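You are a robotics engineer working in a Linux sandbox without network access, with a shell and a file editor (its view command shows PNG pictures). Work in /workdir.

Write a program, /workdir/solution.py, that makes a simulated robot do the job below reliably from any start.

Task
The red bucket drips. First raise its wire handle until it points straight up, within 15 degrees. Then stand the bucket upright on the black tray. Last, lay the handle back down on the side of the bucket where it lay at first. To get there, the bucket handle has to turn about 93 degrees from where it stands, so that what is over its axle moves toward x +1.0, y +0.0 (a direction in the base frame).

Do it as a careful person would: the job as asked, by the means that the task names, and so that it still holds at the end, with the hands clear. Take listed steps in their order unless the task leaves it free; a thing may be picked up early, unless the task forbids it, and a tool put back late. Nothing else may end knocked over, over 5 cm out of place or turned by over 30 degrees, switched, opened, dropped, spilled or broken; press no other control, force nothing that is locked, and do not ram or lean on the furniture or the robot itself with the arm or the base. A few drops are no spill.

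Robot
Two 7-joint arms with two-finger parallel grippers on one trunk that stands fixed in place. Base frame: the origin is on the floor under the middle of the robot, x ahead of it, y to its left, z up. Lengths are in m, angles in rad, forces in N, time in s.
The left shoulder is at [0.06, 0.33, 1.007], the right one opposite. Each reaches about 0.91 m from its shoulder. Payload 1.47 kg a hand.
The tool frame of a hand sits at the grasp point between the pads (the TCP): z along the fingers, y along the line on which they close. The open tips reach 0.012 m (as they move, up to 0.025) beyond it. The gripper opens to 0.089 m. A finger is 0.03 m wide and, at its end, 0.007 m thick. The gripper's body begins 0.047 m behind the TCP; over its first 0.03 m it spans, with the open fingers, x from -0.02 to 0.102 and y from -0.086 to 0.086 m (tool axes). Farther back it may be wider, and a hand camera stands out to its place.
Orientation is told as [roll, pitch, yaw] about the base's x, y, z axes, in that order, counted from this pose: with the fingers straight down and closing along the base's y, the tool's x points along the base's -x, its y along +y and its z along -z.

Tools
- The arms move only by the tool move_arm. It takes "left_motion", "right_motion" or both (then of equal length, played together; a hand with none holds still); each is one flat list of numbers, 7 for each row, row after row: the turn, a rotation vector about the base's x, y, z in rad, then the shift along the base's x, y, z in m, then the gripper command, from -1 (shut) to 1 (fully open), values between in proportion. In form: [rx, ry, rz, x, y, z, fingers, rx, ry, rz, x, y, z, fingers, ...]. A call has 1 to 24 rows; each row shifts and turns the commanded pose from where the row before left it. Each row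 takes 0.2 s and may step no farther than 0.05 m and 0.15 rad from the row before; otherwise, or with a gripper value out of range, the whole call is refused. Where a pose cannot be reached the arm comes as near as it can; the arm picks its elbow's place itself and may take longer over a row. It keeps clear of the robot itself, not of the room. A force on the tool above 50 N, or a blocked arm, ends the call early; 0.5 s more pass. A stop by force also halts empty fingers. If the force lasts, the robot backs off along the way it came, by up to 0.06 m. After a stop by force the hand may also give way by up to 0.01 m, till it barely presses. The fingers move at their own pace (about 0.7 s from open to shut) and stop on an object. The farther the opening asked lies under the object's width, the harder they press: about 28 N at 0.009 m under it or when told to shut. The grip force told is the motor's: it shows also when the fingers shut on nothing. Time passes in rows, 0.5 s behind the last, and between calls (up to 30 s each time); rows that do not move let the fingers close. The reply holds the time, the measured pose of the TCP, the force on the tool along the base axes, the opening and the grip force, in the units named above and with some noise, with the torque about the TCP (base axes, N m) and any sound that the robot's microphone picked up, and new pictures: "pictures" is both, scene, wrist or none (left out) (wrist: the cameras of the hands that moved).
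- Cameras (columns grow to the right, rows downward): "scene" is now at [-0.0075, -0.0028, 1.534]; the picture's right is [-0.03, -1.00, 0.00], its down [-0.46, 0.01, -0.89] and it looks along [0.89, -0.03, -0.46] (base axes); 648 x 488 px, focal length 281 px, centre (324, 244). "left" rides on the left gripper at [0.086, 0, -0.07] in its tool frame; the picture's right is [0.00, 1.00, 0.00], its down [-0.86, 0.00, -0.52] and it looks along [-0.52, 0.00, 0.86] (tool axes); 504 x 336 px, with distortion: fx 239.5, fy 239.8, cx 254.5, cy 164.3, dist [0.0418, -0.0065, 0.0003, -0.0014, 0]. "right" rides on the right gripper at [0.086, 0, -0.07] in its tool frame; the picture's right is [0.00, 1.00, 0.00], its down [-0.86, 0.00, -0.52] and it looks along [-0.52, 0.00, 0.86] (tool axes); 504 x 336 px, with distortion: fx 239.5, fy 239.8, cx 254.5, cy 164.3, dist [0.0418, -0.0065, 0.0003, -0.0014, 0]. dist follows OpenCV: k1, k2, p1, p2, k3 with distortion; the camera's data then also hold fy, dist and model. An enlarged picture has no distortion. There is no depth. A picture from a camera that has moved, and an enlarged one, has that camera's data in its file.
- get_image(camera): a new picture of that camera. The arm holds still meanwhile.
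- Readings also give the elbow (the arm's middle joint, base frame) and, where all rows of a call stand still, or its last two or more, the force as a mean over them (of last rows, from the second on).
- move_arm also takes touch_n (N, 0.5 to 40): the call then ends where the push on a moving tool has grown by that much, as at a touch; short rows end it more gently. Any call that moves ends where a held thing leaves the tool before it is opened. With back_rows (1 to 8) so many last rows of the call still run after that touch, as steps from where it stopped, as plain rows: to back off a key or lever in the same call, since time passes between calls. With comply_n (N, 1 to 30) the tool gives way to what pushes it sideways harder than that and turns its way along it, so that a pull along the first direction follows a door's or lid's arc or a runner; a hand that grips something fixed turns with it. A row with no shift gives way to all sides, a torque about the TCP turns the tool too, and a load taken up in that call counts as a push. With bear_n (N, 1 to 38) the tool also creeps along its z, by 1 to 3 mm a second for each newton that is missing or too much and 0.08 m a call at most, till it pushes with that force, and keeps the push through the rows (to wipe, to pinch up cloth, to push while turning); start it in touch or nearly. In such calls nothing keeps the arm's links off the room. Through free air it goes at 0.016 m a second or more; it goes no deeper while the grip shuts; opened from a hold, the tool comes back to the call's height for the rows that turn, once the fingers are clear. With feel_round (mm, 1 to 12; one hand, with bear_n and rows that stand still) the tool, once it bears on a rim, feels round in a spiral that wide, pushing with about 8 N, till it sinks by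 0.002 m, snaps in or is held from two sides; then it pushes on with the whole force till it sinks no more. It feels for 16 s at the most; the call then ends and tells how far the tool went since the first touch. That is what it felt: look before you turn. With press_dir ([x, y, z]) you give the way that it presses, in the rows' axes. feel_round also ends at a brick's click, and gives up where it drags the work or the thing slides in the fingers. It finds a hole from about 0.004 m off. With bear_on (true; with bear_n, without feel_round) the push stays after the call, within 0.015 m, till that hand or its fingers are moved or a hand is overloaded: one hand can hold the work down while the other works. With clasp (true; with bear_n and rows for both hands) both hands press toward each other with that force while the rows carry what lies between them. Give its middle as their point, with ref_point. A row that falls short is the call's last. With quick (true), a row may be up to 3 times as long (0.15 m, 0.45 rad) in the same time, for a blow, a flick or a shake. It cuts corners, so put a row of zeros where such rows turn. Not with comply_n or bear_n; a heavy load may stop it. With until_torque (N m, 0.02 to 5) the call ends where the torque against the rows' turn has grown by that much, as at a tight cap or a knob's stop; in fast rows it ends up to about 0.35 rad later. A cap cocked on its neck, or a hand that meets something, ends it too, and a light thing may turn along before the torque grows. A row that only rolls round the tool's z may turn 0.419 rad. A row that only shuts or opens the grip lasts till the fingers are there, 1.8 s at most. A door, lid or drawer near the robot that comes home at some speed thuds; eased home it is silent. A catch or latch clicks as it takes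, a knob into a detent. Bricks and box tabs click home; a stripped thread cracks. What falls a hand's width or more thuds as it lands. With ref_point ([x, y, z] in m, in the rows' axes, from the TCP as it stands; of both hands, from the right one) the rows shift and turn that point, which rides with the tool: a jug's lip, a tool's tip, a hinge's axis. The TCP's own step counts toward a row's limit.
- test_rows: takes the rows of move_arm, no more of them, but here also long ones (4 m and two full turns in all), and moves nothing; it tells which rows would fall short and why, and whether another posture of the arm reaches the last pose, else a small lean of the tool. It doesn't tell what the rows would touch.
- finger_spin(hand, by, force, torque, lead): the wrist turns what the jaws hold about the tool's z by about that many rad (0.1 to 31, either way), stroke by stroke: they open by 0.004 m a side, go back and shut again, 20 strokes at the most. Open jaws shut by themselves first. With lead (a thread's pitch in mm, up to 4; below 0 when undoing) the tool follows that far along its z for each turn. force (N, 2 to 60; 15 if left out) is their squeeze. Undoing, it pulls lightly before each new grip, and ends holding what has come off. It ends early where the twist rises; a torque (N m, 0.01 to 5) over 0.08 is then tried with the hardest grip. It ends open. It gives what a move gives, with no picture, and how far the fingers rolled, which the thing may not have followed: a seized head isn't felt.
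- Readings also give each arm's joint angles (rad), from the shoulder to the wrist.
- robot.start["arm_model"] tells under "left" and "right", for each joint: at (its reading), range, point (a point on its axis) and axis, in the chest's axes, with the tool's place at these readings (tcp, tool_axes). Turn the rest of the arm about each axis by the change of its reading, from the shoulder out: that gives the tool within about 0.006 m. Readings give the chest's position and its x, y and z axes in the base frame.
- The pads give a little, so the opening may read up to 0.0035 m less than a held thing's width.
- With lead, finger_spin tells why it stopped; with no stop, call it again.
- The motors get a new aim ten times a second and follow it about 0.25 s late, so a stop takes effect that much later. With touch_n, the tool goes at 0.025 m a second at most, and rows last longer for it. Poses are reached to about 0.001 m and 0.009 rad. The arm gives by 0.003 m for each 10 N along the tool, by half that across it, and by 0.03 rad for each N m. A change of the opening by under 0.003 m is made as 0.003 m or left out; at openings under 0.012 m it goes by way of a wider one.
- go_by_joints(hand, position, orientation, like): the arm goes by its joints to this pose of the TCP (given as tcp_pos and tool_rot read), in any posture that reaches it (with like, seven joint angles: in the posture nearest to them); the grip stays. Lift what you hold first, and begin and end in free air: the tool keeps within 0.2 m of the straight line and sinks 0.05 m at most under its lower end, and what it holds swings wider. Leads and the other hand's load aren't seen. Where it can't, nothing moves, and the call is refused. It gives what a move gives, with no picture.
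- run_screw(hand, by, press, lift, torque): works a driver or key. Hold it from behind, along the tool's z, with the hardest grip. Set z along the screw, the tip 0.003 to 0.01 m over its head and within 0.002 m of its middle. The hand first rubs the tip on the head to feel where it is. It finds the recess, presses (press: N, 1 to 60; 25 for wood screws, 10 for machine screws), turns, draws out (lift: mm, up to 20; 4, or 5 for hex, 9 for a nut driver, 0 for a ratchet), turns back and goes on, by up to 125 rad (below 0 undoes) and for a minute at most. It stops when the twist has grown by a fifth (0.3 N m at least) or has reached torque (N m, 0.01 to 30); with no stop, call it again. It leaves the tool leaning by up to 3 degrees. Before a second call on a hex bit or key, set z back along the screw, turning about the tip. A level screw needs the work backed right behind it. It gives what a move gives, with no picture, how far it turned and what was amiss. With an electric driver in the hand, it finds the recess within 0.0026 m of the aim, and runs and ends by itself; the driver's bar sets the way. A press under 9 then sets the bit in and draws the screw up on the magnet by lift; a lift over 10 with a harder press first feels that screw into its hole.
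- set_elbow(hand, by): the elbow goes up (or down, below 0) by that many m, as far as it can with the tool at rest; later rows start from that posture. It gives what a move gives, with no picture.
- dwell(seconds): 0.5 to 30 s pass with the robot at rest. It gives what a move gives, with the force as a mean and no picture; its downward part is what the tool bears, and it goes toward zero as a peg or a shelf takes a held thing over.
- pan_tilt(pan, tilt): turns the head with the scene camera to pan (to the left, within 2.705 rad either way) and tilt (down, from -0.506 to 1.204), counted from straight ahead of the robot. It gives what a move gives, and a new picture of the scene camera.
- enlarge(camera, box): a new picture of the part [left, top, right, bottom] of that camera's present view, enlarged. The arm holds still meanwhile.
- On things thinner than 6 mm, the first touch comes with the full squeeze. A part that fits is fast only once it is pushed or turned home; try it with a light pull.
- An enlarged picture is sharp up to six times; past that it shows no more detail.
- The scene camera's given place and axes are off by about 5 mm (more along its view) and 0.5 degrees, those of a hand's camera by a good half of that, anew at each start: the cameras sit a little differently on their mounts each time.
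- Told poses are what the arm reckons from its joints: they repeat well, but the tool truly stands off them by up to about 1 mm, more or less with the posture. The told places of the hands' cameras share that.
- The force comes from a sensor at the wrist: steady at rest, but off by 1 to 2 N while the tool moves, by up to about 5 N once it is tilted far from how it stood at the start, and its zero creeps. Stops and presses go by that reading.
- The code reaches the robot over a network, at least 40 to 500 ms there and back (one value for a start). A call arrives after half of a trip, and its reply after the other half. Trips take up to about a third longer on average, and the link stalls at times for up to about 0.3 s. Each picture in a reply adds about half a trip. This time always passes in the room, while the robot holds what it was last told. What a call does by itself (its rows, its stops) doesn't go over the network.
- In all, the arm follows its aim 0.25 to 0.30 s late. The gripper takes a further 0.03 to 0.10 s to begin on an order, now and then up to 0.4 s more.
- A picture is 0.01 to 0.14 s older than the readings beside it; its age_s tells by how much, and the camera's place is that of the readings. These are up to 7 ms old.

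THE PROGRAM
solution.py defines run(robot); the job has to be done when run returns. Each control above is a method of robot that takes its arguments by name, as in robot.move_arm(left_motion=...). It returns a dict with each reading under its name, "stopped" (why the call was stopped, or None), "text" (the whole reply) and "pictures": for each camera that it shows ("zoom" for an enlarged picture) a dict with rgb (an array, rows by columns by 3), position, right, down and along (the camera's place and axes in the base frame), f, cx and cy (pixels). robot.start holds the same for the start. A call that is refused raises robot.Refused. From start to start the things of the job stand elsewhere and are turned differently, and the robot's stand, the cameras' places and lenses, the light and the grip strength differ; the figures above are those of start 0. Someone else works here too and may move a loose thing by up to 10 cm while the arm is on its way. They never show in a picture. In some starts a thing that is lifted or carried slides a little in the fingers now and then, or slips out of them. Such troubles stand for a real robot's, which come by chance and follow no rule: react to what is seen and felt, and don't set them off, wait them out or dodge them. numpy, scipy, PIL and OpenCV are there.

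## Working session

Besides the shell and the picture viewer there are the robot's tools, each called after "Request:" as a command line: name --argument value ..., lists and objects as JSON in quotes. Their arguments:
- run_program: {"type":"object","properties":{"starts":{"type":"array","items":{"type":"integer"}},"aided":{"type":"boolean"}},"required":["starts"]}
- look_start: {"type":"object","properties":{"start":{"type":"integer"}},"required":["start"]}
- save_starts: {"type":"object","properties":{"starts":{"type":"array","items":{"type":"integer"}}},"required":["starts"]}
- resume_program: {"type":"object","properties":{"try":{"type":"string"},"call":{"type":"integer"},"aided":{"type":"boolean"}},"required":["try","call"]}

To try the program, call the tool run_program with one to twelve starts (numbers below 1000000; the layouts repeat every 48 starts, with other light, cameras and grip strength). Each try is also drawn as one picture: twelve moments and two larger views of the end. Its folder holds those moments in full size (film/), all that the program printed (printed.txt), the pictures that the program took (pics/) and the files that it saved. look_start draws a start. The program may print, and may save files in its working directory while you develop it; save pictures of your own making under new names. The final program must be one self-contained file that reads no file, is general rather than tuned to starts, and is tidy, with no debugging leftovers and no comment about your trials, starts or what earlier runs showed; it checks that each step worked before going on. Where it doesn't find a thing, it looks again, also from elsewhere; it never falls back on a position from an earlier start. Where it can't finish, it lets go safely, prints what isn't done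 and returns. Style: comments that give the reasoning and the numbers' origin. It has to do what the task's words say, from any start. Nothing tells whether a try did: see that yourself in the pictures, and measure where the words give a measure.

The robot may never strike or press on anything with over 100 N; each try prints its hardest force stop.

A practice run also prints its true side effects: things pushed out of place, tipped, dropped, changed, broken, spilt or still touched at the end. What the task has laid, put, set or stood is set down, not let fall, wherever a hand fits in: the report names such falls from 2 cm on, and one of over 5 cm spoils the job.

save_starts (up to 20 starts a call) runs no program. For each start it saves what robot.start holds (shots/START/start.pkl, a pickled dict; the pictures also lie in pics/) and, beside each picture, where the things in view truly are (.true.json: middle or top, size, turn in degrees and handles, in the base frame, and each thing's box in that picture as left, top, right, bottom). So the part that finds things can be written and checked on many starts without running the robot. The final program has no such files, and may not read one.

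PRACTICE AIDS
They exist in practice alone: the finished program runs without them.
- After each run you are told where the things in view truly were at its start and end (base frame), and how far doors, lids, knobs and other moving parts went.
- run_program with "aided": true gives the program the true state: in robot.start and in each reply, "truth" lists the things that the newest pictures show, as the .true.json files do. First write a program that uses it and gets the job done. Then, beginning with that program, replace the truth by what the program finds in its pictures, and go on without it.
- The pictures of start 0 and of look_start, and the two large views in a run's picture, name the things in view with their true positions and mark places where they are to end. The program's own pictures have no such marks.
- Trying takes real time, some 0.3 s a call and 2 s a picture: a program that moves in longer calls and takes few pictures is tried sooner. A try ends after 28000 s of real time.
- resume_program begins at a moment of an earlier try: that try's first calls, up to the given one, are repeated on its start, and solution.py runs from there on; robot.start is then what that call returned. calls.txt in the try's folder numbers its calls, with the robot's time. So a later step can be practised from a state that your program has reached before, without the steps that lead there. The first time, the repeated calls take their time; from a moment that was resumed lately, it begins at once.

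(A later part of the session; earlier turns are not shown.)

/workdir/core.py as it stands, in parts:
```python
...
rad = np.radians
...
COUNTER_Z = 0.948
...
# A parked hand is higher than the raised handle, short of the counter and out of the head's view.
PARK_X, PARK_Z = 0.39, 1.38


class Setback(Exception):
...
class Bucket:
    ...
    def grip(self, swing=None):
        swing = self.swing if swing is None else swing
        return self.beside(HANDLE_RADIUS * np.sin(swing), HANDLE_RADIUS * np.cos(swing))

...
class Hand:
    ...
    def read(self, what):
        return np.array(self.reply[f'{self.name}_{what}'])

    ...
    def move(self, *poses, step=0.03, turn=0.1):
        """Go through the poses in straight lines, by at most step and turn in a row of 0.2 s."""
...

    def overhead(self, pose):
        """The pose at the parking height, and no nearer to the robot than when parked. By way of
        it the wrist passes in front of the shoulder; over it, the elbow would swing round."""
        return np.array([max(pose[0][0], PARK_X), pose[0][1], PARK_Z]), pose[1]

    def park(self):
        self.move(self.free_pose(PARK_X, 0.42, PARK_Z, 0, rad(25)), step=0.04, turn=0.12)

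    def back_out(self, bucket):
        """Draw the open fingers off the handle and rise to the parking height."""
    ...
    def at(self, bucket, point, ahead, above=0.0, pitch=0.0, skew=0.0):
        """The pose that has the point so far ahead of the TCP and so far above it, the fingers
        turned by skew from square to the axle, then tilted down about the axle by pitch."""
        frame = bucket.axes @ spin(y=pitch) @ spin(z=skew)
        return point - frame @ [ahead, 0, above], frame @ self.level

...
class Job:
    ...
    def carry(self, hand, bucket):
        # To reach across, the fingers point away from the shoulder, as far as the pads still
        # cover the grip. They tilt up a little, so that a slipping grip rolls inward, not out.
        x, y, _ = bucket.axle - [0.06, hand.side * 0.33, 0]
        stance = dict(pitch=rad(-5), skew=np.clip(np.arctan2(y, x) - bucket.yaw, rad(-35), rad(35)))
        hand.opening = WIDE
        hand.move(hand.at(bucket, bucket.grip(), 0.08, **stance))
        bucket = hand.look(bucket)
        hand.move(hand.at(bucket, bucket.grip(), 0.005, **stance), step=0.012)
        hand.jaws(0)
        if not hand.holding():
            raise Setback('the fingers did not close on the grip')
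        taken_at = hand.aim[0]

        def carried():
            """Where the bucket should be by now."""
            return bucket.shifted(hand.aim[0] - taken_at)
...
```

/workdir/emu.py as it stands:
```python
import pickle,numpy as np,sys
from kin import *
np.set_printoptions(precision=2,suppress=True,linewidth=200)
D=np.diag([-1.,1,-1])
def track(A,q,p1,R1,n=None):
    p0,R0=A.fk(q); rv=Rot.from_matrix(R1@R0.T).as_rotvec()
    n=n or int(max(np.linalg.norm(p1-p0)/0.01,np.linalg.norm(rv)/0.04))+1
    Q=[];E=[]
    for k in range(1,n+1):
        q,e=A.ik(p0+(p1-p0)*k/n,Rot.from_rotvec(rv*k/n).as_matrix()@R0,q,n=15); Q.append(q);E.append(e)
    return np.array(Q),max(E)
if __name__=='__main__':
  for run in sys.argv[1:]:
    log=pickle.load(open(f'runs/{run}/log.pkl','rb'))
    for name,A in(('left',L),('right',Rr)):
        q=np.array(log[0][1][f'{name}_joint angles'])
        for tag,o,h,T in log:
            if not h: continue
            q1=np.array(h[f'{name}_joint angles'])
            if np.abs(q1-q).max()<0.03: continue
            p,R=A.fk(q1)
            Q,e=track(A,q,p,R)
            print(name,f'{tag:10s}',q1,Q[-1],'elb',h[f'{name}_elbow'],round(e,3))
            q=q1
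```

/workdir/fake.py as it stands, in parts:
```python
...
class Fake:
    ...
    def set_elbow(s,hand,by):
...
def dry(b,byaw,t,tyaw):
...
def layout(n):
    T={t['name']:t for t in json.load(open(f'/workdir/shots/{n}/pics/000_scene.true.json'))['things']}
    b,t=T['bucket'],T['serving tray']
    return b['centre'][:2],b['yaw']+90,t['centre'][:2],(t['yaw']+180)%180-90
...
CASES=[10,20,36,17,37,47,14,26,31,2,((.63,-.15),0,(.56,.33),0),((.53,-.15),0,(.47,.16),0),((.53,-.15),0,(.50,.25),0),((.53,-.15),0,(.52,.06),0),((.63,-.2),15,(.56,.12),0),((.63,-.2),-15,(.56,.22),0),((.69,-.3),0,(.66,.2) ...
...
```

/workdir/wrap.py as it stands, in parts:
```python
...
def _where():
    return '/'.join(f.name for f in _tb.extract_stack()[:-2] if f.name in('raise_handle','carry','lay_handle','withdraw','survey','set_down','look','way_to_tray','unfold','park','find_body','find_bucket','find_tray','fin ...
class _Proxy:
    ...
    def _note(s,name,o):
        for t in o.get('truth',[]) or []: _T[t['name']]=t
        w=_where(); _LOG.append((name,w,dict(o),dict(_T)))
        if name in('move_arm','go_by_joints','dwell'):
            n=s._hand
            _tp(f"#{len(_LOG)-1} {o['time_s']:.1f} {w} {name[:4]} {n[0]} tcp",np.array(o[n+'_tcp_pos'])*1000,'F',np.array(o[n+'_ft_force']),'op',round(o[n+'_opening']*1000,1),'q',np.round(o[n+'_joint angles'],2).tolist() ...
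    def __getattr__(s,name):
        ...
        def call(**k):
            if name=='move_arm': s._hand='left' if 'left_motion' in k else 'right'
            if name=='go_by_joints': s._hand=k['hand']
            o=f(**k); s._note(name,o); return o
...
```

```bash
cd /workdir && python3 - <<'E'
s=open('core.py').read()
def rep(a,b):
    global s
    assert s.count(a)==1,(s.count(a),a)
    s=s.replace(a,b)
rep('''    def overhead(self, pose):''','''    def lower_elbow(self, z):
        """Left to itself the elbow creeps up till hand and forearm are in line, where the wrist
        has to flip. Bring it down to this height; the tool stays where it is."""
        if self.read('elbow')[2] > z + 0.01:
            self.reply = self.robot.set_elbow(hand=self.name, by=float(z - self.read('elbow')[2]))

    def overhead(self, pose):''')
rep('''        hand.move(hand.at(bucket, bucket.grip(), 0.08, **stance))
''','''        hand.move(hand.at(bucket, bucket.grip(), 0.08, **stance))
        hand.lower_elbow(EZ1)
''')
rep('''rad(25)), step=0.04, turn=0.12)
''','''rad(25)), step=0.04, turn=0.12)
        self.lower_elbow(EZ0)
''')
rep("PARK_X, PARK_Z = 0.39, 1.38\n","PARK_X, PARK_Z = 0.39, 1.38\nEZ0, EZ1 = 0.99, 1.1\n")
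open('core.py','w').write(s)
E
cat > f3.py <<'E'
from fake import *
import fake,itertools
from multiprocessing import Pool
CS=[c for c in CASES if c!=((0.69,-0.3),0,(0.66,0.2),0)]
def tr(a):
    core.PARK_X,core.EZ0,core.EZ1=a; out={t:[] for t in('raise','carry','lay')}; bad=[]
    for c in CS:
        rec,msg=dry(*(layout(c) if isinstance(c,int) else c))
        if msg: bad.append(c)
        for t in out:
            R=[k for k in rec if k['tag']==t]
            out[t].append([min(k['sv'] for k in R),max(np.abs(a['q']-b['q']).max() for a,b in zip(R,R[1:])),max([k['el'][0] for k in R if k['el'][2]<1.05]+[0]),min(k['q'][5] for k in R)])
    s=str(a)
    for t,v in out.items():
        v=np.array(v); s+=f' | {t} sv {v[:10,0].min():.3f} {v[10:,0].min():.3f} dq {v[:10,1].max():.2f} {v[10:,1].max():.2f} elx {v[:,2].max():.2f} q6 {v[:,3].min():.2f}'
    return s+str(bad)
if __name__=='__main__':
    for l in Pool().imap(tr,list(itertools.product((.36,.39),(1.1,.97),(1.4,1.15,1.1,1.05)))): print(l,flush=True)
E
time OMP_NUM_THREADS=1 python3 f3.py
```

```text
(0.36, 1.1, 1.4) | raise sv 0.021 0.021 dq 0.55 0.55 elx 0.14 q6 0.60 | carry sv 0.007 0.021 dq 0.30 0.25 elx 0.13 q6 -1.66 | lay sv 0.000 0.033 dq 0.86 1.00 elx 0.34 q6 -1.66[36, 2]
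(0.36, 1.1, 1.15) | raise sv 0.021 0.021 dq 0.55 0.55 elx 0.14 q6 0.60 | carry sv 0.030 0.044 dq 0.68 1.39 elx 0.21 q6 -0.45 | lay sv 0.047 0.034 dq 0.25 1.00 elx 0.34 q6 0.17[]
(0.36, 1.1, 1.1) | raise sv 0.021 0.021 dq 0.55 0.55 elx 0.14 q6 0.60 | carry sv 0.052 0.044 dq 0.87 1.39 elx 0.24 q6 -0.45 | lay sv 0.030 0.028 dq 0.27 1.01 elx 0.34 q6 0.28[]
(0.36, 1.1, 1.05) | raise sv 0.021 0.021 dq 0.55 0.55 elx 0.14 q6 0.60 | carry sv 0.056 0.044 dq 1.06 1.39 elx 0.31 q6 -0.45 | lay sv 0.034 0.016 dq 0.30 1.01 elx 0.34 q6 -0.01[]
(0.36, 0.97, 1.4) | raise sv 0.052 0.041 dq 0.18 0.24 elx 0.14 q6 0.79 | carry sv 0.019 0.015 dq 0.19 0.32 elx 0.15 q6 -0.05 | lay sv 0.079 0.029 dq 0.20 1.01 elx 0.34 q6 0.75[]
(0.36, 0.97, 1.15) | raise sv 0.052 0.041 dq 0.18 0.24 elx 0.14 q6 0.79 | carry sv 0.030 0.052 dq 0.44 0.60 elx 0.21 q6 0.06 | lay sv 0.079 0.029 dq 0.20 1.01 elx 0.34 q6 0.75[]
(0.36, 0.97, 1.1) | raise sv 0.052 0.041 dq 0.18 0.24 elx 0.14 q6 0.79 | carry sv 0.052 0.075 dq 0.63 0.80 elx 0.24 q6 0.36 | lay sv 0.079 0.029 dq 0.20 1.01 elx 0.34 q6 0.75[]
(0.36, 0.97, 1.05) | raise sv 0.052 0.041 dq 0.18 0.24 elx 0.14 q6 0.79 | carry sv 0.056 0.081 dq 0.81 0.99 elx 0.31 q6 0.59 | lay sv 0.079 0.016 dq 0.20 1.01 elx 0.34 q6 -0.01[]
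(0.39, 1.1, 1.4) | raise sv 0.022 0.022 dq 0.40 0.40 elx 0.14 q6 0.76 | carry sv 0.009 0.026 dq 0.29 0.35 elx 0.13 q6 -0.89 | lay sv 0.000 0.010 dq 1.13 1.00 elx 0.34 q6 -1.65[36, ((0.63, -0.2), 15, (0.56, 0.12), 0)]
(0.39, 1.1, 1.15) | raise sv 0.022 0.022 dq 0.40 0.40 elx 0.14 q6 0.76 | carry sv 0.031 0.034 dq 0.61 1.44 elx 0.20 q6 -0.44 | lay sv 0.045 0.023 dq 0.24 1.00 elx 0.34 q6 0.19[]
(0.39, 1.1, 1.1) | raise sv 0.022 0.022 dq 0.40 0.40 elx 0.14 q6 0.76 | carry sv 0.052 0.034 dq 0.81 1.44 elx 0.24 q6 -0.44 | lay sv 0.022 0.015 dq 0.28 1.00 elx 0.34 q6 0.30[]
(0.39, 1.1, 1.05) | raise sv 0.022 0.022 dq 0.40 0.40 elx 0.14 q6 0.76 | carry sv 0.056 0.034 dq 1.00 1.44 elx 0.31 q6 -0.44 | lay sv 0.045 0.023 dq 0.27 1.01 elx 0.34 q6 0.31[]
(0.39, 0.97, 1.4) | raise sv 0.063 0.033 dq 0.18 0.25 elx 0.14 q6 0.77 | carry sv 0.032 0.056 dq 0.15 0.18 elx 0.19 q6 0.07 | lay sv 0.083 0.018 dq 0.19 1.01 elx 0.34 q6 0.85[]
(0.39, 0.97, 1.15) | raise sv 0.063 0.033 dq 0.18 0.25 elx 0.14 q6 0.77 | carry sv 0.032 0.056 dq 0.33 0.48 elx 0.20 q6 0.07 | lay sv 0.083 0.018 dq 0.19 1.01 elx 0.34 q6 0.85[]
(0.39, 0.97, 1.1) | raise sv 0.063 0.033 dq 0.18 0.25 elx 0.14 q6 0.77 | carry sv 0.052 0.075 dq 0.52 0.68 elx 0.24 q6 0.36 | lay sv 0.083 0.018 dq 0.19 1.01 elx 0.34 q6 0.85[]
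(0.39, 0.97, 1.05) | raise sv 0.063 0.033 dq 0.18 0.25 elx 0.14 q6 0.77 | carry sv 0.056 0.092 dq 0.71 0.87 elx 0.31 q6 0.59 | lay sv 0.083 0.018 dq 0.19 1.01 elx 0.34 q6 0.85[]
real	1m52.251s
user	3m40.748s
sys	0m0.110s
```

```bash
cd /workdir && python3 - <<'E'
s=open('core.py').read()
def rep(a,b):
    global s
    assert s.count(a)==1,(s.count(a),a)
    s=s.replace(a,b)
rep("EZ0, EZ1 = 0.99, 1.1\n","")
rep("        hand.lower_elbow(EZ1)\n","        hand.lower_elbow(COUNTER_Z + 0.15)\n")
rep("        self.lower_elbow(EZ0)\n","        self.lower_elbow(0.97)  # just under the shoulder, and still short of the second joint's limit\n")
open('core.py','w').write(s)
s=open('wrap.py').read()
rep("if name in('move_arm','go_by_joints','dwell'):","if name in('move_arm','go_by_joints','dwell','set_elbow'):")
rep("if name=='go_by_joints':","if name in('go_by_joints','set_elbow'):")
rep("'unfold','park',","'unfold','park','straighten','back_out',")
open('wrap.py','w').write(s)
E
cat core.py wrap.py > solution.py; cat t_off.py | head -50
```

```text
# offline check of the finders on saved starts and logs
from core import *
import core,pickle,json,time
np.set_printoptions(precision=1,suppress=True,linewidth=200)
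from vt2 import shot,true_state,true_tray,U
class Fake:
    def __init__(s,p): s.p=p
    def get_image(s,camera): return {'pictures':{camera:s.p}}
    def enlarge(s,camera,box):
        l,t,r,b=box; k=648/(r-l); p=dict(s.p); p['rgb']=cv2.resize(s.p['rgb'][t:b,l:r],None,fx=k,fy=k,interpolation=cv2.INTER_CUBIC)
        p['f']=s.p['f']*k; p['cx']=(s.p['cx']-l+.5)*k-.5; p['cy']=(s.p['cy']-t+.5)*k-.5; return {'pictures':{'zoom':p}}
E=[]
for n in range(60):
    S,T=shot(n); c=Camera(Fake(S['pictures']['scene']),'scene'); t0=time.time()
    try:
        b=c.find_bucket(); t=c.find_tray(b); d=c.find_dome(b,t)
    except Setback as e: print(n,e); continue
    sp=(spot_on(t,b,d)-t[:3])@spin(z=t[3])
    off=np.array(T['igniter button']['centre'][:2])-[.495,-.312] if 'igniter button' in T else np.nan
    E.append(np.r_[(b.state-true_state(T))*U,(t-true_tray(T))*U[:4],(d[:2]-off-[.86,.295])*1000,np.linalg.norm((d-t[:3])[:2])*1000,time.time()-t0])
    if abs(sp[0])>.0035 or abs(sp[1])>.001: print(n,sp[:2]*1000,E[-1][-2].round(),end='; ')
    mount_error(S['pictures']['left'])
print()
for f in(np.nanmean,np.nanstd,np.nanmin,np.nanmax): print(f(E,0))
```

Request:
run_program --starts '[132,106,116,113,122,127]' --aided true

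```text
start 132: the program ran to its end; ended at 129 s after 98 calls; force stops 0; side effects: none; picture: runs/017_start132/film.png
truly, at the start (base frame, m): bucket handle middle [0.554, -0.199, 1.186], turned to 93.0 degrees (shut 93.0, open -93.0); bucket middle [0.687, -0.204, 1.08], turned -92.0 degrees; serving tray middle [0.709, 0.115, 0.955], turned -90.0 degrees; igniter button middle [0.545, -0.362, 0.887], slid to -0.0 (shut 0.0, open 0.004); flowered tea towel loop middle [0.551, 0.47, 0.868], turned -90.0 degrees
truly, at the end (base frame, m): bucket handle middle [0.577, 0.105, 1.2], turned to 93.0 degrees (shut 93.0, open -93.0); bucket middle [0.71, 0.1, 1.094], turned -92.0 degrees; serving tray middle [0.709, 0.115, 0.955], turned -90.0 degrees
truly, parts that move: bucket handle turns from 93 (shut) to -93 (open) degrees: 93 at the start, 0.1 to 93 on the way, 93 at the end; igniter button slides from 0 (shut) to 4 (open) mm: -0 at the start, -0 to -0 on the way, -0 at the end; fifth wall cupboard door turns from 0 (shut) to 100 (open) degrees: 0 at the start, 0 to 0 on the way, 0 at the end; right counter drawer slides from 0 (shut) to 328 (open) mm: 0 at the start, 0 to 0 on the way, 0 at the end; salt box lid turns from 0 (shut) to 85 (open) degrees: -0 at the start, -0 to -0 on the way, -0 at the end; counter bin lid turns from 0 (shut) to 80 (open) degrees: -0 at the start, -0 to -0 on the way, -0 at the end; fourth wall cupboard door turns from 0 (shut) to 100 (open) degrees: 0 at the start, 0 to 0 on the way, 0 at the end; left counter drawer slides from 0 (shut) to 328 (open) mm: 0 at the start, 0 to 0 on the way, 0 at the end
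The handle is at 93 degrees; the bucket leans by 0 and is off the tray.
The handle is at 2 degrees; the bucket leans by 0 and is off the tray.
The handle is at 0 degrees; the bucket leans by 0 and is on the tray.
The handle is at 93 degrees; the bucket leans by 0 and is on the tray.
Done.

start 106: the program ran to its end; ended at 166 s after 101 calls; force stops 0; side effects: none; picture: runs/017_start106/film.png
truly, at the start (base frame, m): bucket handle middle [0.397, -0.15, 1.186], turned to 93.0 degrees (shut 93.0, open -93.0); bucket middle [0.53, -0.15, 1.08], turned -90.0 degrees; serving tray middle [0.522, 0.161, 0.955], turned 83.0 degrees; igniter button middle [0.395, -0.312, 0.887], slid to -0.0 (shut 0.0, open 0.004); butter dish middle [0.575, -0.465, 0.989], turned -65.0 degrees; bicycle tea towel middle [0.544, -0.49, 0.961], its own corners [[0.387, -0.312, 0.869], [0.387, -0.669, 0.867], [0.753, -0.665, 0.977], [0.755, -0.309, 0.977]], 85% lying open; counter bin lid middle [0.707, 0.295, 1.238], turned to -0.0 degrees (shut 0.0, open 80.0); flowered tea towel loop middle [0.401, 0.52, 0.868], turned -90.0 degrees; cooker lid middle [0.625, -0.496, 0.974], turned to -0.0 degrees (shut 0.0, open 91.0)
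truly, at the end (base frame, m): bucket handle middle [0.386, 0.157, 1.2], turned to 93.0 degrees (shut 93.0, open -93.0); bucket middle [0.518, 0.157, 1.094], turned -90.0 degrees; serving tray middle [0.522, 0.161, 0.955], turned 83.0 degrees; fourth wall cupboard door middle [0.625, 0.295, 1.592], turned to 0.0 degrees (shut 0.0, open 100.0); counter bin lid middle [0.707, 0.295, 1.238], turned to -0.0 degrees (shut 0.0, open 80.0); third wall cupboard door middle [0.626, 0.684, 1.591], turned to 0.0 degrees (shut 0.0, open 100.0); butter dish middle [0.575, -0.465, 0.989], turned -65.0 degrees
truly, parts that move: bucket handle turns from 93 (shut) to -93 (open) degrees: 93 at the start, -2.5 to 93 on the way, 93 at the end; igniter button slides from 0 (shut) to 4 (open) mm: -0 at the start, -0 to -0 on the way, -0 at the end; counter bin lid turns from 0 (shut) to 80 (open) degrees: -0 at the start, -0 to -0 on the way, -0 at the end; cooker lid turns from 0 (shut) to 91 (open) degrees: -0 at the start, -0 to -0 on the way, -0 at the end; fourth wall cupboard door turns from 0 (shut) to 100 (open) degrees: 0 at the start, 0 to 0 on the way, 0 at the end; third wall cupboard door turns from 0 (shut) to 100 (open) degrees: 0 at the start, 0 to 0 on the way, 0 at the end; fifth wall cupboard door turns from 0 (shut) to 100 (open) degrees: 0 at the start, 0 to 0 on the way, 0 at the end; right counter drawer slides from 0 (shut) to 328 (open) mm: 0 at the start, 0 to 0 on the way, 0 at the end
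The handle is at 93 degrees; the bucket leans by 1 and is off the tray.
The handle is at 2 degrees; the bucket leans by 1 and is off the tray.
The handle is at -3 degrees; the bucket leans by 1 and is on the tray.
The handle is at 93 degrees; the bucket leans by 1 and is on the tray.
Done.

start 116: the program ran to its end; ended at 158 s after 105 calls; force stops 0; side effects: none; picture: runs/017_start116/film.png
truly, at the start (base frame, m): bucket handle middle [0.497, -0.15, 1.186], turned to 93.0 degrees (shut 93.0, open -93.0); bucket middle [0.63, -0.15, 1.08], turned -90.0 degrees; serving tray middle [0.63, 0.308, 0.955], turned -96.0 degrees; igniter button middle [0.495, -0.312, 0.887], slid to -0.0 (shut 0.0, open 0.004); flowered tea towel loop middle [0.501, 0.52, 0.868], turned -90.0 degrees; bicycle tea towel middle [0.644, -0.49, 0.961], its own corners [[0.487, -0.312, 0.869], [0.487, -0.669, 0.867], [0.853, -0.665, 0.977], [0.855, -0.309, 0.977]], 85% lying open; butter dish middle [0.675, -0.465, 0.989], turned -65.0 degrees
truly, at the end (base frame, m): bucket handle middle [0.488, 0.343, 1.203], turned to 93.0 degrees (shut 93.0, open -93.0); bucket middle [0.614, 0.337, 1.09], turned -93.0 degrees; serving tray middle [0.63, 0.308, 0.955], turned -96.0 degrees; fourth wall cupboard door middle [0.725, 0.295, 1.592], turned to 0.0 degrees (shut 0.0, open 100.0)
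truly, parts that move: bucket handle turns from 93 (shut) to -93 (open) degrees: 93 at the start, -5.8 to 93 on the way, 93 at the end; igniter button slides from 0 (shut) to 4 (open) mm: -0 at the start, -0 to -0 on the way, -0 at the end; fourth wall cupboard door turns from 0 (shut) to 100 (open) degrees: 0 at the start, 0 to 0 on the way, 0 at the end; fifth wall cupboard door turns from 0 (shut) to 100 (open) degrees: 0 at the start, 0 to 0 on the way, 0 at the end; right counter drawer slides from 0 (shut) to 328 (open) mm: 0 at the start, 0 to 0 on the way, 0 at the end; salt box lid turns from 0 (shut) to 85 (open) degrees: -0 at the start, -0 to -0 on the way, -0 at the end; counter bin lid turns from 0 (shut) to 80 (open) degrees: -0 at the start, -0 to -0 on the way, -0 at the end; spray bottle trigger turns from 0 (shut) to 20 (open) degrees: -0 at the start, -0 to -0 on the way, -0 at the end
The handle is at 93 degrees; the bucket leans by 0 and is off the tray.
The handle is at 1 degrees; the bucket leans by 0 and is off the tray.
The handle is at 0 degrees; the bucket leans by 2 and is on the tray.
The handle is at 93 degrees; the bucket leans by 3 and is on the tray.
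Done.

start 113: the program ran to its end; ended at 168 s after 106 calls; force stops 0; side effects: none; picture: runs/017_start113/film.png
truly, at the start (base frame, m): bucket handle middle [0.496, -0.118, 1.186], turned to 93.0 degrees (shut 93.0, open -93.0); bucket middle [0.626, -0.089, 1.08], turned -77.0 degrees; serving tray middle [0.59, 0.322, 0.955], turned -88.0 degrees; igniter button middle [0.495, -0.312, 0.887], slid to -0.0 (shut 0.0, open 0.004); flowered tea towel loop middle [0.501, 0.52, 0.868], turned -90.0 degrees; bicycle tea towel middle [0.644, -0.49, 0.961], its own corners [[0.487, -0.312, 0.869], [0.487, -0.669, 0.867], [0.853, -0.665, 0.977], [0.855, -0.309, 0.977]], 85% lying open; butter dish middle [0.675, -0.465, 0.989], turned -65.0 degrees
truly, at the end (base frame, m): bucket handle middle [0.473, 0.293, 1.188], turned to 93.0 degrees (shut 93.0, open -93.0); bucket middle [0.608, 0.322, 1.09], turned -77.0 degrees; serving tray middle [0.59, 0.322, 0.955], turned -88.0 degrees; fourth wall cupboard door middle [0.725, 0.295, 1.592], turned to 0.0 degrees (shut 0.0, open 100.0)
truly, parts that move: bucket handle turns from 93 (shut) to -93 (open) degrees: 93 at the start, -0.5 to 93 on the way, 93 at the end; igniter button slides from 0 (shut) to 4 (open) mm: -0 at the start, -0 to -0 on the way, -0 at the end; fourth wall cupboard door turns from 0 (shut) to 100 (open) degrees: 0 at the start, 0 to 0 on the way, 0 at the end; fifth wall cupboard door turns from 0 (shut) to 100 (open) degrees: 0 at the start, 0 to 0 on the way, 0 at the end; right counter drawer slides from 0 (shut) to 328 (open) mm: 0 at the start, 0 to 0 on the way, 0 at the end; salt box lid turns from 0 (shut) to 85 (open) degrees: -0 at the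 start, -0 to -0 on the way, -0 at the end; counter bin lid turns from 0 (shut) to 80 (open) degrees: -0 at the start, -0 to -0 on the way, -0 at the end; spray bottle trigger turns from 0 (shut) to 20 (open) degrees: -0 at the start, -0 to -0 on the way, -0 at the end
The handle is at 93 degrees; the bucket leans by 0 and is off the tray.
The handle is at 1 degrees; the bucket leans by 0 and is off the tray.
The handle is at 0 degrees; the bucket leans by 0 and is on the tray.
The handle is at 93 degrees; the bucket leans by 3 and is on the tray.
Done.

start 122: the program ran to its end; ended at 134 s after 101 calls; force stops 0; side effects: none; picture: runs/017_start122/film.png
truly, at the start (base frame, m): bucket handle middle [0.547, -0.1, 1.186], turned to 93.0 degrees (shut 93.0, open -93.0); bucket middle [0.68, -0.1, 1.08], turned -90.0 degrees; serving tray middle [0.668, 0.354, 0.955], turned 84.0 degrees
truly, at the end (base frame, m): bucket handle middle [0.527, 0.388, 1.201], turned to 93.0 degrees (shut 93.0, open -93.0); bucket middle [0.659, 0.386, 1.094], turned -91.0 degrees; serving tray middle [0.667, 0.354, 0.955], turned 84.0 degrees; fourth wall cupboard door middle [0.775, 0.345, 1.592], turned to 0.0 degrees (shut 0.0, open 100.0)
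truly, parts that move: bucket handle turns from 93 (shut) to -93 (open) degrees: 93 at the start, -3.1 to 93 on the way, 93 at the end; fourth wall cupboard door turns from 0 (shut) to 100 (open) degrees: 0 at the start, 0 to 0 on the way, 0 at the end; fifth wall cupboard door turns from 0 (shut) to 100 (open) degrees: 0 at the start, 0 to 0 on the way, 0 at the end; right counter drawer slides from 0 (shut) to 328 (open) mm: 0 at the start, 0 to 0 on the way, 0 at the end; igniter button slides from 0 (shut) to 4 (open) mm: -0 at the start, -0 to -0 on the way, -0 at the end; salt box lid turns from 0 (shut) to 85 (open) degrees: -0 at the start, -0 to -0 on the way, -0 at the end; counter bin lid turns from 0 (shut) to 80 (open) degrees: -0 at the start, -0 to -0 on the way, -0 at the end; third wall cupboard door turns from 0 (shut) to 100 (open) degrees: 0 at the start, 0 to 0 on the way, 0 at the end
The handle is at 93 degrees; the bucket leans by 0 and is off the tray.
The handle is at 1 degrees; the bucket leans by 0 and is off the tray.
The handle is at -2 degrees; the bucket leans by 1 and is on the tray.
The handle is at 93 degrees; the bucket leans by 0 and is on the tray.
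Done.

start 127: the program ran to its end; ended at 151 s after 104 calls; force stops 0; side effects: none; picture: runs/017_start127/film.png
truly, at the start (base frame, m): bucket handle middle [0.497, -0.1, 1.186], turned to 93.0 degrees (shut 93.0, open -93.0); bucket middle [0.63, -0.1, 1.08], turned -90.0 degrees; serving tray middle [0.608, 0.325, 0.955], turned -71.0 degrees; bicycle tea towel middle [0.644, -0.44, 0.961], its own corners [[0.487, -0.262, 0.869], [0.487, -0.619, 0.867], [0.853, -0.615, 0.977], [0.855, -0.259, 0.977]], 85% lying open; butter dish middle [0.675, -0.415, 0.989], turned -65.0 degrees
truly, at the end (base frame, m): bucket handle middle [0.469, 0.333, 1.2], turned to 93.0 degrees (shut 93.0, open -93.0); bucket middle [0.602, 0.333, 1.094], turned -90.0 degrees; serving tray middle [0.608, 0.325, 0.955], turned -71.0 degrees; fourth wall cupboard door middle [0.725, 0.345, 1.592], turned to 0.0 degrees (shut 0.0, open 100.0); counter bin lid middle [0.807, 0.345, 1.238], turned to -0.0 degrees (shut 0.0, open 80.0)
truly, parts that move: bucket handle turns from 93 (shut) to -93 (open) degrees: 93 at the start, -0.4 to 93 on the way, 93 at the end; fourth wall cupboard door turns from 0 (shut) to 100 (open) degrees: 0 at the start, 0 to 0 on the way, 0 at the end; counter bin lid turns from 0 (shut) to 80 (open) degrees: -0 at the start, -0 to -0 on the way, -0 at the end; fifth wall cupboard door turns from 0 (shut) to 100 (open) degrees: 0 at the start, 0 to 0 on the way, 0 at the end; right counter drawer slides from 0 (shut) to 328 (open) mm: 0 at the start, 0 to 0 on the way, 0 at the end; igniter button slides from 0 (shut) to 4 (open) mm: -0 at the start, -0 to -0 on the way, -0 at the end; salt box lid turns from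 0 (shut) to 85 (open) degrees: -0 at the start, -0 to -0 on the way, -0 at the end; spray bottle trigger turns from 0 (shut) to 20 (open) degrees: -0 at the start, -0 to -0 on the way, -0 at the end
The handle is at 93 degrees; the bucket leans by 0 and is off the tray.
The handle is at 3 degrees; the bucket leans by 1 and is off the tray.
The handle is at -3 degrees; the bucket leans by 1 and is on the tray.
The handle is at 93 degrees; the bucket leans by 1 and is on the tray.
Done.
```

```bash
cd /workdir; for n in 116 113; do echo == $n; cut -c1-215 runs/017_start$n/trace.txt | grep -v "dwel" | sed 's/ q \[.*el / el /' | sed -n '/carry\/look/,$p' | grep -v "survey/find_bucket/find_body"; done
```

```text
== 116
   fit#39 carry/look bucket_shape [ 633.7 -149.9 1194.5   -0.6    0.1    0.     1.4] m [0.7, 0.92, 0.0] err [ 2.7  0.1  1.5 -0.6  0.1  0.   0.9] griperr [ 0.6 -0.1  1.4] true swing 0.5
#40 70.1 carry move l tcp [ 625.  -147.5 1338.9] F [ 0.5 -2.7  4.3] op 49.9 el [0.34, 0.32, 1.1] 
#41 72.4 carry move l tcp [ 624.7 -148.2 1340. ] F [ 0.6 -2.5  3.8] op 20.5 el [0.34, 0.32, 1.1] 
#42 74.9 carry move l tcp [ 625.6 -147.8 1362.5] F [ 1.1 -2.3  0.5] op 20.5 el [0.34, 0.31, 1.11] 
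   fit#43 carry/look bucket_shape [ 634.4 -150.6 1219.    -0.8    0.2    0.1    1.1] m [0.78, 1.0, 0.0] err [ 3.4  0.4  1.  -0.8  0.2  0.1  0.8] griperr [1.7 0.  0.9] true swing 0.3
#44 81.0 carry move l tcp [ 589.9  249.2 1362.4] F [ 0.8 -2.9  0.4] op 20.5 el [0.25, 0.56, 1.0] 
#45 82.8 carry move l tcp [ 589.6  335.9 1363.1] F [ 1.3 -2.7  0.5] op 20.5 el [0.21, 0.58, 0.99] 
   fit#48 carry/way_to_tray/find_body body_shape [ 602.2  323.5 1224.1   -0.    -0.8   -1.     0. ] m [0.8, 0.97] err [ 7.2 -9.5  6.1 -0.  -0.8 -1.  -0.2] griperr [ 5.1 -7.4  6.1] true swing 0.2 foot [-37.4  21.2] t
   fit#50 carry/way_to_tray/find_tray tray_shape [640.4 296.6 956.2  -6.6] m [1.0]
#51 88.1 carry move l tcp [ 616.1  335.2 1362.5] F [-0.8 -2.   1.4] op 19.8 el [0.22, 0.58, 1.0] 
   fit#54 carry/way_to_tray/find_body body_shape [ 620.   322.4 1223.9    0.    -0.4   -1.1    0. ] m [0.79, 0.97] err [ 7.  -9.6  5.9  0.  -0.4 -1.1  3.1] griperr [-3.6 -8.5  6.1] true swing -3.1 foot [-19.4  22.1]
   fit#56 carry/way_to_tray/find_tray tray_shape [640.7 296.6 956.   -6.6] m [1.0]
#57 93.0 carry move l tcp [ 625.3  340.4 1362.7] F [-0.3 -2.3  0.7] op 19.8 el [0.23, 0.58, 1.0] 
#59 95.5 carry/set_down move l tcp [ 625.3  341.  1357.9] F [-0.5 -2.3  0.7] op 19.8 el [0.23, 0.57, 0.99] 
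#61 97.9 carry/set_down move l tcp [ 625.2  341.2 1356. ] F [-0.4 -2.2  1. ] op 19.8 el [0.23, 0.58, 0.99] 
#63 100.5 carry/set_down move l tcp [ 624.8  341.4 1354.8] F [ 0.4 -2.2  1.9] op 19.8 el [0.23, 0.57, 0.99] 
#65 102.9 carry/set_down move l tcp [ 625.   340.3 1353.6] F [ 0.1 -2.5  1. ] op 19.8 el [0.23, 0.57, 0.99] 
#67 105.2 carry/set_down move l tcp [ 625.1  340.6 1351.7] F [-0.6 -2.3  1.4] op 19.8 el [0.23, 0.58, 0.99] 
#69 107.6 carry/set_down move l tcp [ 624.9  340.5 1350.1] F [-0.1 -2.5  2.2] op 19.8 el [0.23, 0.58, 0.99] 
#71 110.0 carry/set_down move l tcp [ 624.4  340.4 1350. ] F [ 0.5 -2.4  5.6] op 19.8 el [0.23, 0.58, 0.99] 
   fit#73 carry/straighten/look bucket_shape [ 625.1  339.1 1206.4   -1.6    0.3    0.7   -0.8] m [0.84, 1.0, 0.0] err [ 5.1  1.1  1.4 -0.6  0.3 -0.3  1.9] griperr [-0.5  0.3  1.7] true swing -2.7 foot [-17.4  28.3]
#74 113.0 carry/straighten move l tcp [ 617.9  340.6 1349.1] F [ 0.3 -3.8  4.7] op 19.8 el [0.22, 0.58, 0.99] 
#75 115.1 withdraw move l tcp [ 618.7  340.7 1349.2] F [ 0.6 -2.7  4.2] op 49.9 el [0.22, 0.58, 0.99] 
#76 117.5 withdraw/back_out move l tcp [ 590.3  361.3 1344.7] F [ 0.6 -2.5  4.3] op 49.9 el [0.18, 0.6, 0.98] 
#77 119.3 withdraw/back_out move l tcp [ 490.5  363.  1343.7] F [ 0.9 -2.6  4.6] op 49.9 el [0.1, 0.62, 0.98] 
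#78 120.5 withdraw/back_out move l tcp [ 490.7  363.  1380.1] F [ 1.  -2.4  4.8] op 49.9 el [0.11, 0.62, 1.01] 
#79 121.9 withdraw/park move l tcp [ 389.6  420.1 1379.5] F [ 0.4 -2.   4.8] op 49.9 el [0.01, 0.62, 1.0] 
#80 123.3 withdraw/park set_ l tcp [ 390.2  420.3 1380.4] F [ 0.2 -2.   4.6] op 49.9 el [0.1, 0.62, 0.97] 
   fit#83 survey/find_bucket bucket_shape [ 627.5  326.7 1209.4   -9.7   -0.4    2.2    0.3] m [0.82, 0.82, 0.95] err [  6.5 -10.3   7.4  -6.7  -0.9  -1.3  -0.6] griperr [ 4.6 -8.1  7.4] true swing 0.9 foot [-27.4  
   fit#85 survey/find_tray tray_shape [647.3 299.3 948.2  -6.3] m [0.9]
#86 129.1 lay_handle move l tcp [ 571.5  339.3 1387.2] F [ 0.3 -0.4  3.8] op 49.9 el [0.14, 0.56, 1.18] 
   fit#87 lay_handle/look bucket_shape [ 619.7  335.7 1205.6   -5.     0.3    2.1    0.4] m [0.85, 0.94, 0.0] err [-1.3 -1.3  3.6 -2.  -0.2 -1.4 -0.5] griperr [-3.8 -0.9  3.7] true swing 0.9 foot [-27.4  28.5] tilt 
#88 131.6 lay_handle move l tcp [ 620.5  335.6 1350.8] F [-0.2 -0.7  3.4] op 49.9 el [0.15, 0.55, 1.18] 
#89 133.1 lay_handle move l tcp [ 620.2  335.6 1350.8] F [-0.2 -0.6  3.4] op 30.1 el [0.15, 0.55, 1.18] 
#90 135.4 lay_handle move l tcp [ 572.1  339.  1350.5] F [-0.4 -0.8  3.5] op 30.4 el [0.12, 0.57, 1.17] 
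#91 138.3 lay_handle move l tcp [ 486.3  347.3 1276.3] F [-0.9 -1.   3.1] op 30.1 el [0.06, 0.61, 1.11] 
   fit#92 lay_handle/look bucket_shape [ 621.8  337.6 1202.9   -2.9    0.6    2.7   65.8] m [0.99, 0.84, 0.77] err [ 0.8  0.6 -0.1  0.1  0.6 -0.8 -0.6] griperr [ 0.5 -0.4 -0.6] true swing 66.4 foot [-27.   26.3] til
#93 142.2 lay_handle move l tcp [ 455.1  345.5 1226.4] F [-0.5 -1.4  3.6] op 30.4 el [0.01, 0.62, 0.99] 
#94 144.3 lay_handle move l tcp [ 454.5  345.7 1203.6] F [-0.3 -0.8  4.8] op 50.6 el [-0.01, 0.62, 0.99] 
#95 145.4 withdraw move l tcp [ 454.5  345.9 1203.7] F [-0.5 -0.9  4.8] op 50.6 el [-0.01, 0.62, 0.99] 
#96 146.8 withdraw/back_out move l tcp [ 420.1  347.3 1205.4] F [-0.7 -1.3  5. ] op 50.6 el [-0.06, 0.6, 0.99] 
#97 148.9 withdraw/back_out move l tcp [ 419.2  348.3 1285.1] F [-0.8 -1.2  4.5] op 50.6 el [-0.04, 0.61, 1.04] 
#98 150.6 withdraw/back_out move l tcp [ 419.7  347.6 1380.6] F [-0.5 -1.   4.5] op 50.6 el [-0.01, 0.6, 1.11] 
#99 153.0 withdraw/park move l tcp [ 389.4  419.5 1381. ] F [ 0.4 -1.9  4.6] op 50.6 el [0.03, 0.63, 1.0] 
#100 154.3 withdraw/park set_ l tcp [ 389.5  419.4 1381. ] F [ 0.7 -2.5  5. ] op 50.6 el [0.09, 0.62, 0.98] 
   fit#103 survey/find_bucket bucket_shape [ 628.9  326.5 1209.7   -2.8   -0.3    2.8   92.8] m [0.99, 0.92, 0.96] err [  7.9 -10.5   7.7   0.2  -0.3  -0.8  -0.2] griperr [  7.9 -11.1   6.3] true swing 93.0 foot [-2
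   fit#105 survey/find_tray tray_shape [647.3 299.3 948.2  -6.3] m [0.94]
== 113
   fit#39 carry/look bucket_shape [ 629.2  -88.5 1193.7    9.8   -0.1    0.3    1.9] m [0.71, 0.95, 0.0] err [ 2.2  0.5  0.7 -2.2 -0.1  0.3  1.7] griperr [-1.3  0.1  0.6] true swing 0.2
#40 74.6 carry move l tcp [ 620.2  -87.4 1340. ] F [-2.   0.5  0.4] op 49.9 el [0.34, 0.36, 1.1] 
#41 77.2 carry move l tcp [ 621.2  -88.2 1339.7] F [-1.6  0.8  0.6] op 20.0 el [0.34, 0.36, 1.1] 
#42 80.0 carry move l tcp [ 620.3  -88.4 1363.1] F [-2.   0.4 -3.7] op 20.0 el [0.34, 0.35, 1.11] 
   fit#43 carry/look bucket_shape [ 630.7  -89.5 1219.2   10.6   -0.2    0.3    1.7] m [0.84, 1.0, 0.0] err [ 3.7  0.5  0.2 -1.4 -0.2  0.3  1.6] griperr [0.6 0.3 0.1] true swing 0.1
#44 86.4 carry move l tcp [ 552.   291.6 1362.6] F [-1.8  0.4 -3.6] op 20.0 el [0.21, 0.59, 1.0] 
#45 87.7 carry move l tcp [ 552.   326.9 1362.8] F [-1.7 -0.1 -2.8] op 20.0 el [0.18, 0.6, 1.0] 
   fit#48 carry/way_to_tray/find_body body_shape [ 557.7  326.3 1225.4    0.    -0.3   -0.3    0. ] m [0.87, 0.9] err [ -1.3   1.3   6.4 -12.   -0.3  -0.3   0. ] griperr [-2.   2.1  6.4] true swing 0.0 foot [-30.9  
   fit#50 carry/way_to_tray/find_tray tray_shape [587.3 322.8 957.1   2.2] m [1.0]
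#51 93.8 carry move l tcp [ 578.9  324.  1362.9] F [-1.6  0.1 -3.2] op 20.0 el [0.2, 0.59, 1.01] 
   fit#54 carry/way_to_tray/find_body body_shape [ 582.6  322.1 1224.8    0.    -0.3   -0.7    0. ] m [0.81, 0.97] err [ -2.4   1.1   6.8 -12.   -0.3  -0.7   0.1] griperr [-4.3  1.8  6.7] true swing -0.1 foot [-5.  
   fit#56 carry/way_to_tray/find_tray tray_shape [588.7 323.1 956.5   2. ] m [0.99]
#57 99.2 carry move l tcp [ 581.6  324.5 1363.2] F [-1.7  0.3 -3.6] op 20.0 el [0.2, 0.59, 1.01] 
#59 102.0 carry/set_down move l tcp [ 581.9  325.2 1357.6] F [-1.8  0.5 -3.4] op 20.0 el [0.2, 0.59, 1.0] 
#61 104.5 carry/set_down move l tcp [ 582.2  325.  1355.9] F [-1.7  0.5 -3.5] op 20.0 el [0.2, 0.59, 1.0] 
#63 107.1 carry/set_down move l tcp [ 581.5  324.5 1354.9] F [-2.   0.6 -3.6] op 20.0 el [0.2, 0.59, 1.0] 
#65 109.6 carry/set_down move l tcp [ 581.9  324.9 1353. ] F [-1.8  0.5 -3.4] op 20.0 el [0.2, 0.59, 1.0] 
#67 112.3 carry/set_down move l tcp [ 582.2  325.  1352.1] F [-1.7  0.6 -3.6] op 20.5 el [0.2, 0.59, 1.0] 
#69 114.9 carry/set_down move l tcp [ 581.2  324.8 1351.5] F [-1.9  0.3  0.4] op 20.0 el [0.2, 0.6, 1.0] 
   fit#71 carry/straighten/look bucket_shape [ 592.1  322.6 1208.     9.5   -0.4    0.1    2.1] m [0.8, 1.0, 0.0] err [ 4.1  0.6  1.  -2.5 -0.4  0.1  2. ] griperr [-0.7  0.8  1. ] true swing 0.1 foot [-2.   0.1] til
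#72 117.9 carry/straighten move l tcp [ 582.9  324.6 1351.5] F [-1.4 -0.3  1.5] op 20.5 el [0.2, 0.59, 1.0] 
#73 119.8 withdraw move l tcp [ 583.3  324.4 1351.5] F [-1.6  0.3  0.9] op 49.9 el [0.2, 0.6, 1.0] 
#74 121.4 withdraw/back_out move l tcp [ 550.8  339.6 1348.8] F [-1.7  0.7  0.6] op 49.9 el [0.17, 0.61, 0.99] 
#75 123.5 withdraw/back_out move l tcp [ 452.1  325.3 1348.8] F [-1.6  0.1  0.6] op 49.9 el [0.1, 0.63, 1.0] 
#76 124.9 withdraw/back_out move l tcp [ 451.5  324.6 1381.9] F [-1.4  0.3  0.5] op 49.9 el [0.11, 0.62, 1.02] 
#77 126.5 withdraw/park move l tcp [ 389.   417.6 1381.2] F [-1.5  0.   0.4] op 49.9 el [0.02, 0.62, 1.0] 
#78 128.1 withdraw/park set_ l tcp [ 390.   417.6 1381.3] F [-1.5 -0.1  0.4] op 49.9 el [0.12, 0.62, 0.97] 
   fit#81 survey/find_bucket bucket_shape [ 586.4  322.  1213.9   -4.6   -0.2   -0.1    0.2] m [0.49, 0.79, 0.97] err [ -1.6   1.    6.9 -16.6  -0.2  -0.1   0.7] griperr [-3.6  1.4  6.9] true swing -0.5 foot [-2.  -
   fit#84 survey/find_bucket bucket_shape [ 585.4  319.8 1211.3   14.     0.2    0.1    0.4] m [0.73, 0.93, 0.96] err [-2.6 -1.2  4.3  2.   0.2  0.1  0.9] griperr [-4.6 -2.2  4.3] true swing -0.5 foot [-2.  -0.9] ti
   fit#86 survey/find_tray tray_shape [593.2 323.7 948.1   1.8] m [0.94]
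#87 138.4 lay_handle move l tcp [ 522.6  301.1 1388. ] F [-1.3  0.7  0.1] op 49.9 el [0.1, 0.52, 1.24] 
   fit#88 lay_handle/look bucket_shape [ 588.8  315.7 1210.4   14.4    0.6   -0.2    1.2] m [0.58, 0.91, 0.0] err [ 0.8 -5.3  3.4  2.4  0.6 -0.2  1.7] griperr [-3.9 -7.9  3.3] true swing -0.5 foot [-2.  -0.9] tilt 0
#89 141.2 lay_handle move l tcp [ 581.2  310.6 1356.8] F [-1.1  0.6  0.2] op 49.9 el [0.12, 0.52, 1.23] 
#90 142.5 lay_handle move l tcp [ 581.2  311.1 1356.8] F [-1.2  0.5  0.3] op 29.9 el [0.12, 0.52, 1.23] 
#91 144.8 lay_handle move l tcp [ 542.7  301.2 1356.5] F [-1.1  0.6  0.4] op 29.9 el [0.1, 0.52, 1.23] 
#92 147.6 lay_handle move l tcp [ 457.   279.9 1276.9] F [-1.5  0.5  0.2] op 29.9 el [0.07, 0.56, 1.19] 
   fit#93 lay_handle/look bucket_shape [ 604.1  322.  1206.1   12.9   -0.3   -1.9   64.9] m [0.99, 0.78, 0.58] err [ 2.1  1.   3.1 -0.1 -0.8  1.6  2.9] griperr [0.8 1.4 0.4] true swing 62.0 foot [27.2  0.2] tilt 3
#94 151.7 lay_handle move l tcp [ 440.1  283.2 1216.9] F [-0.9  0.7  0.6] op 29.9 el [0.02, 0.6, 1.12] 
#95 153.8 lay_handle move l tcp [ 441.3  283.5 1195.3] F [-1.4  0.7  1. ] op 49.9 el [0.02, 0.6, 1.12] 
#96 154.9 withdraw move l tcp [ 441.3  283.3 1195.3] F [-1.3  0.6  1.1] op 49.9 el [0.02, 0.6, 1.12] 
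#97 156.4 withdraw/back_out move l tcp [ 407.6  275.5 1193.7] F [-1.4  0.6  1.1] op 49.9 el [0.01, 0.61, 1.1] 
#98 157.8 withdraw/back_out move l tcp [ 407.1  275.7 1274.2] F [-1.5  0.8  1. ] op 50.4 el [0.03, 0.6, 1.13] 
#99 159.7 withdraw/back_out move l tcp [ 407.   275.2 1381.6] F [-1.5  0.7  1. ] op 49.9 el [0.04, 0.58, 1.17] 
#100 161.7 withdraw/park move l tcp [ 389.   417.9 1381.9] F [-2.1 -0.2  0.1] op 49.9 el [0.06, 0.63, 0.99] 
#101 163.1 withdraw/park set_ l tcp [ 389.1  418.4 1381.9] F [-1.8  0.   0.4] op 49.9 el [0.11, 0.62, 0.97] 
   fit#104 survey/find_bucket bucket_shape [ 600.5  322.8 1209.4   12.8    0.1   -3.1   93. ] m [0.97, 0.9, 0.96] err [-1.5  0.8  7.4 -0.2  0.1 -0.  -0. ] griperr [-1.6  1.3  7.3] true swing 93.0 foot [25.1 -0.9] ti
   fit#106 survey/find_tray tray_shape [596.2 326.  948.2   1.8] m [0.94]
```

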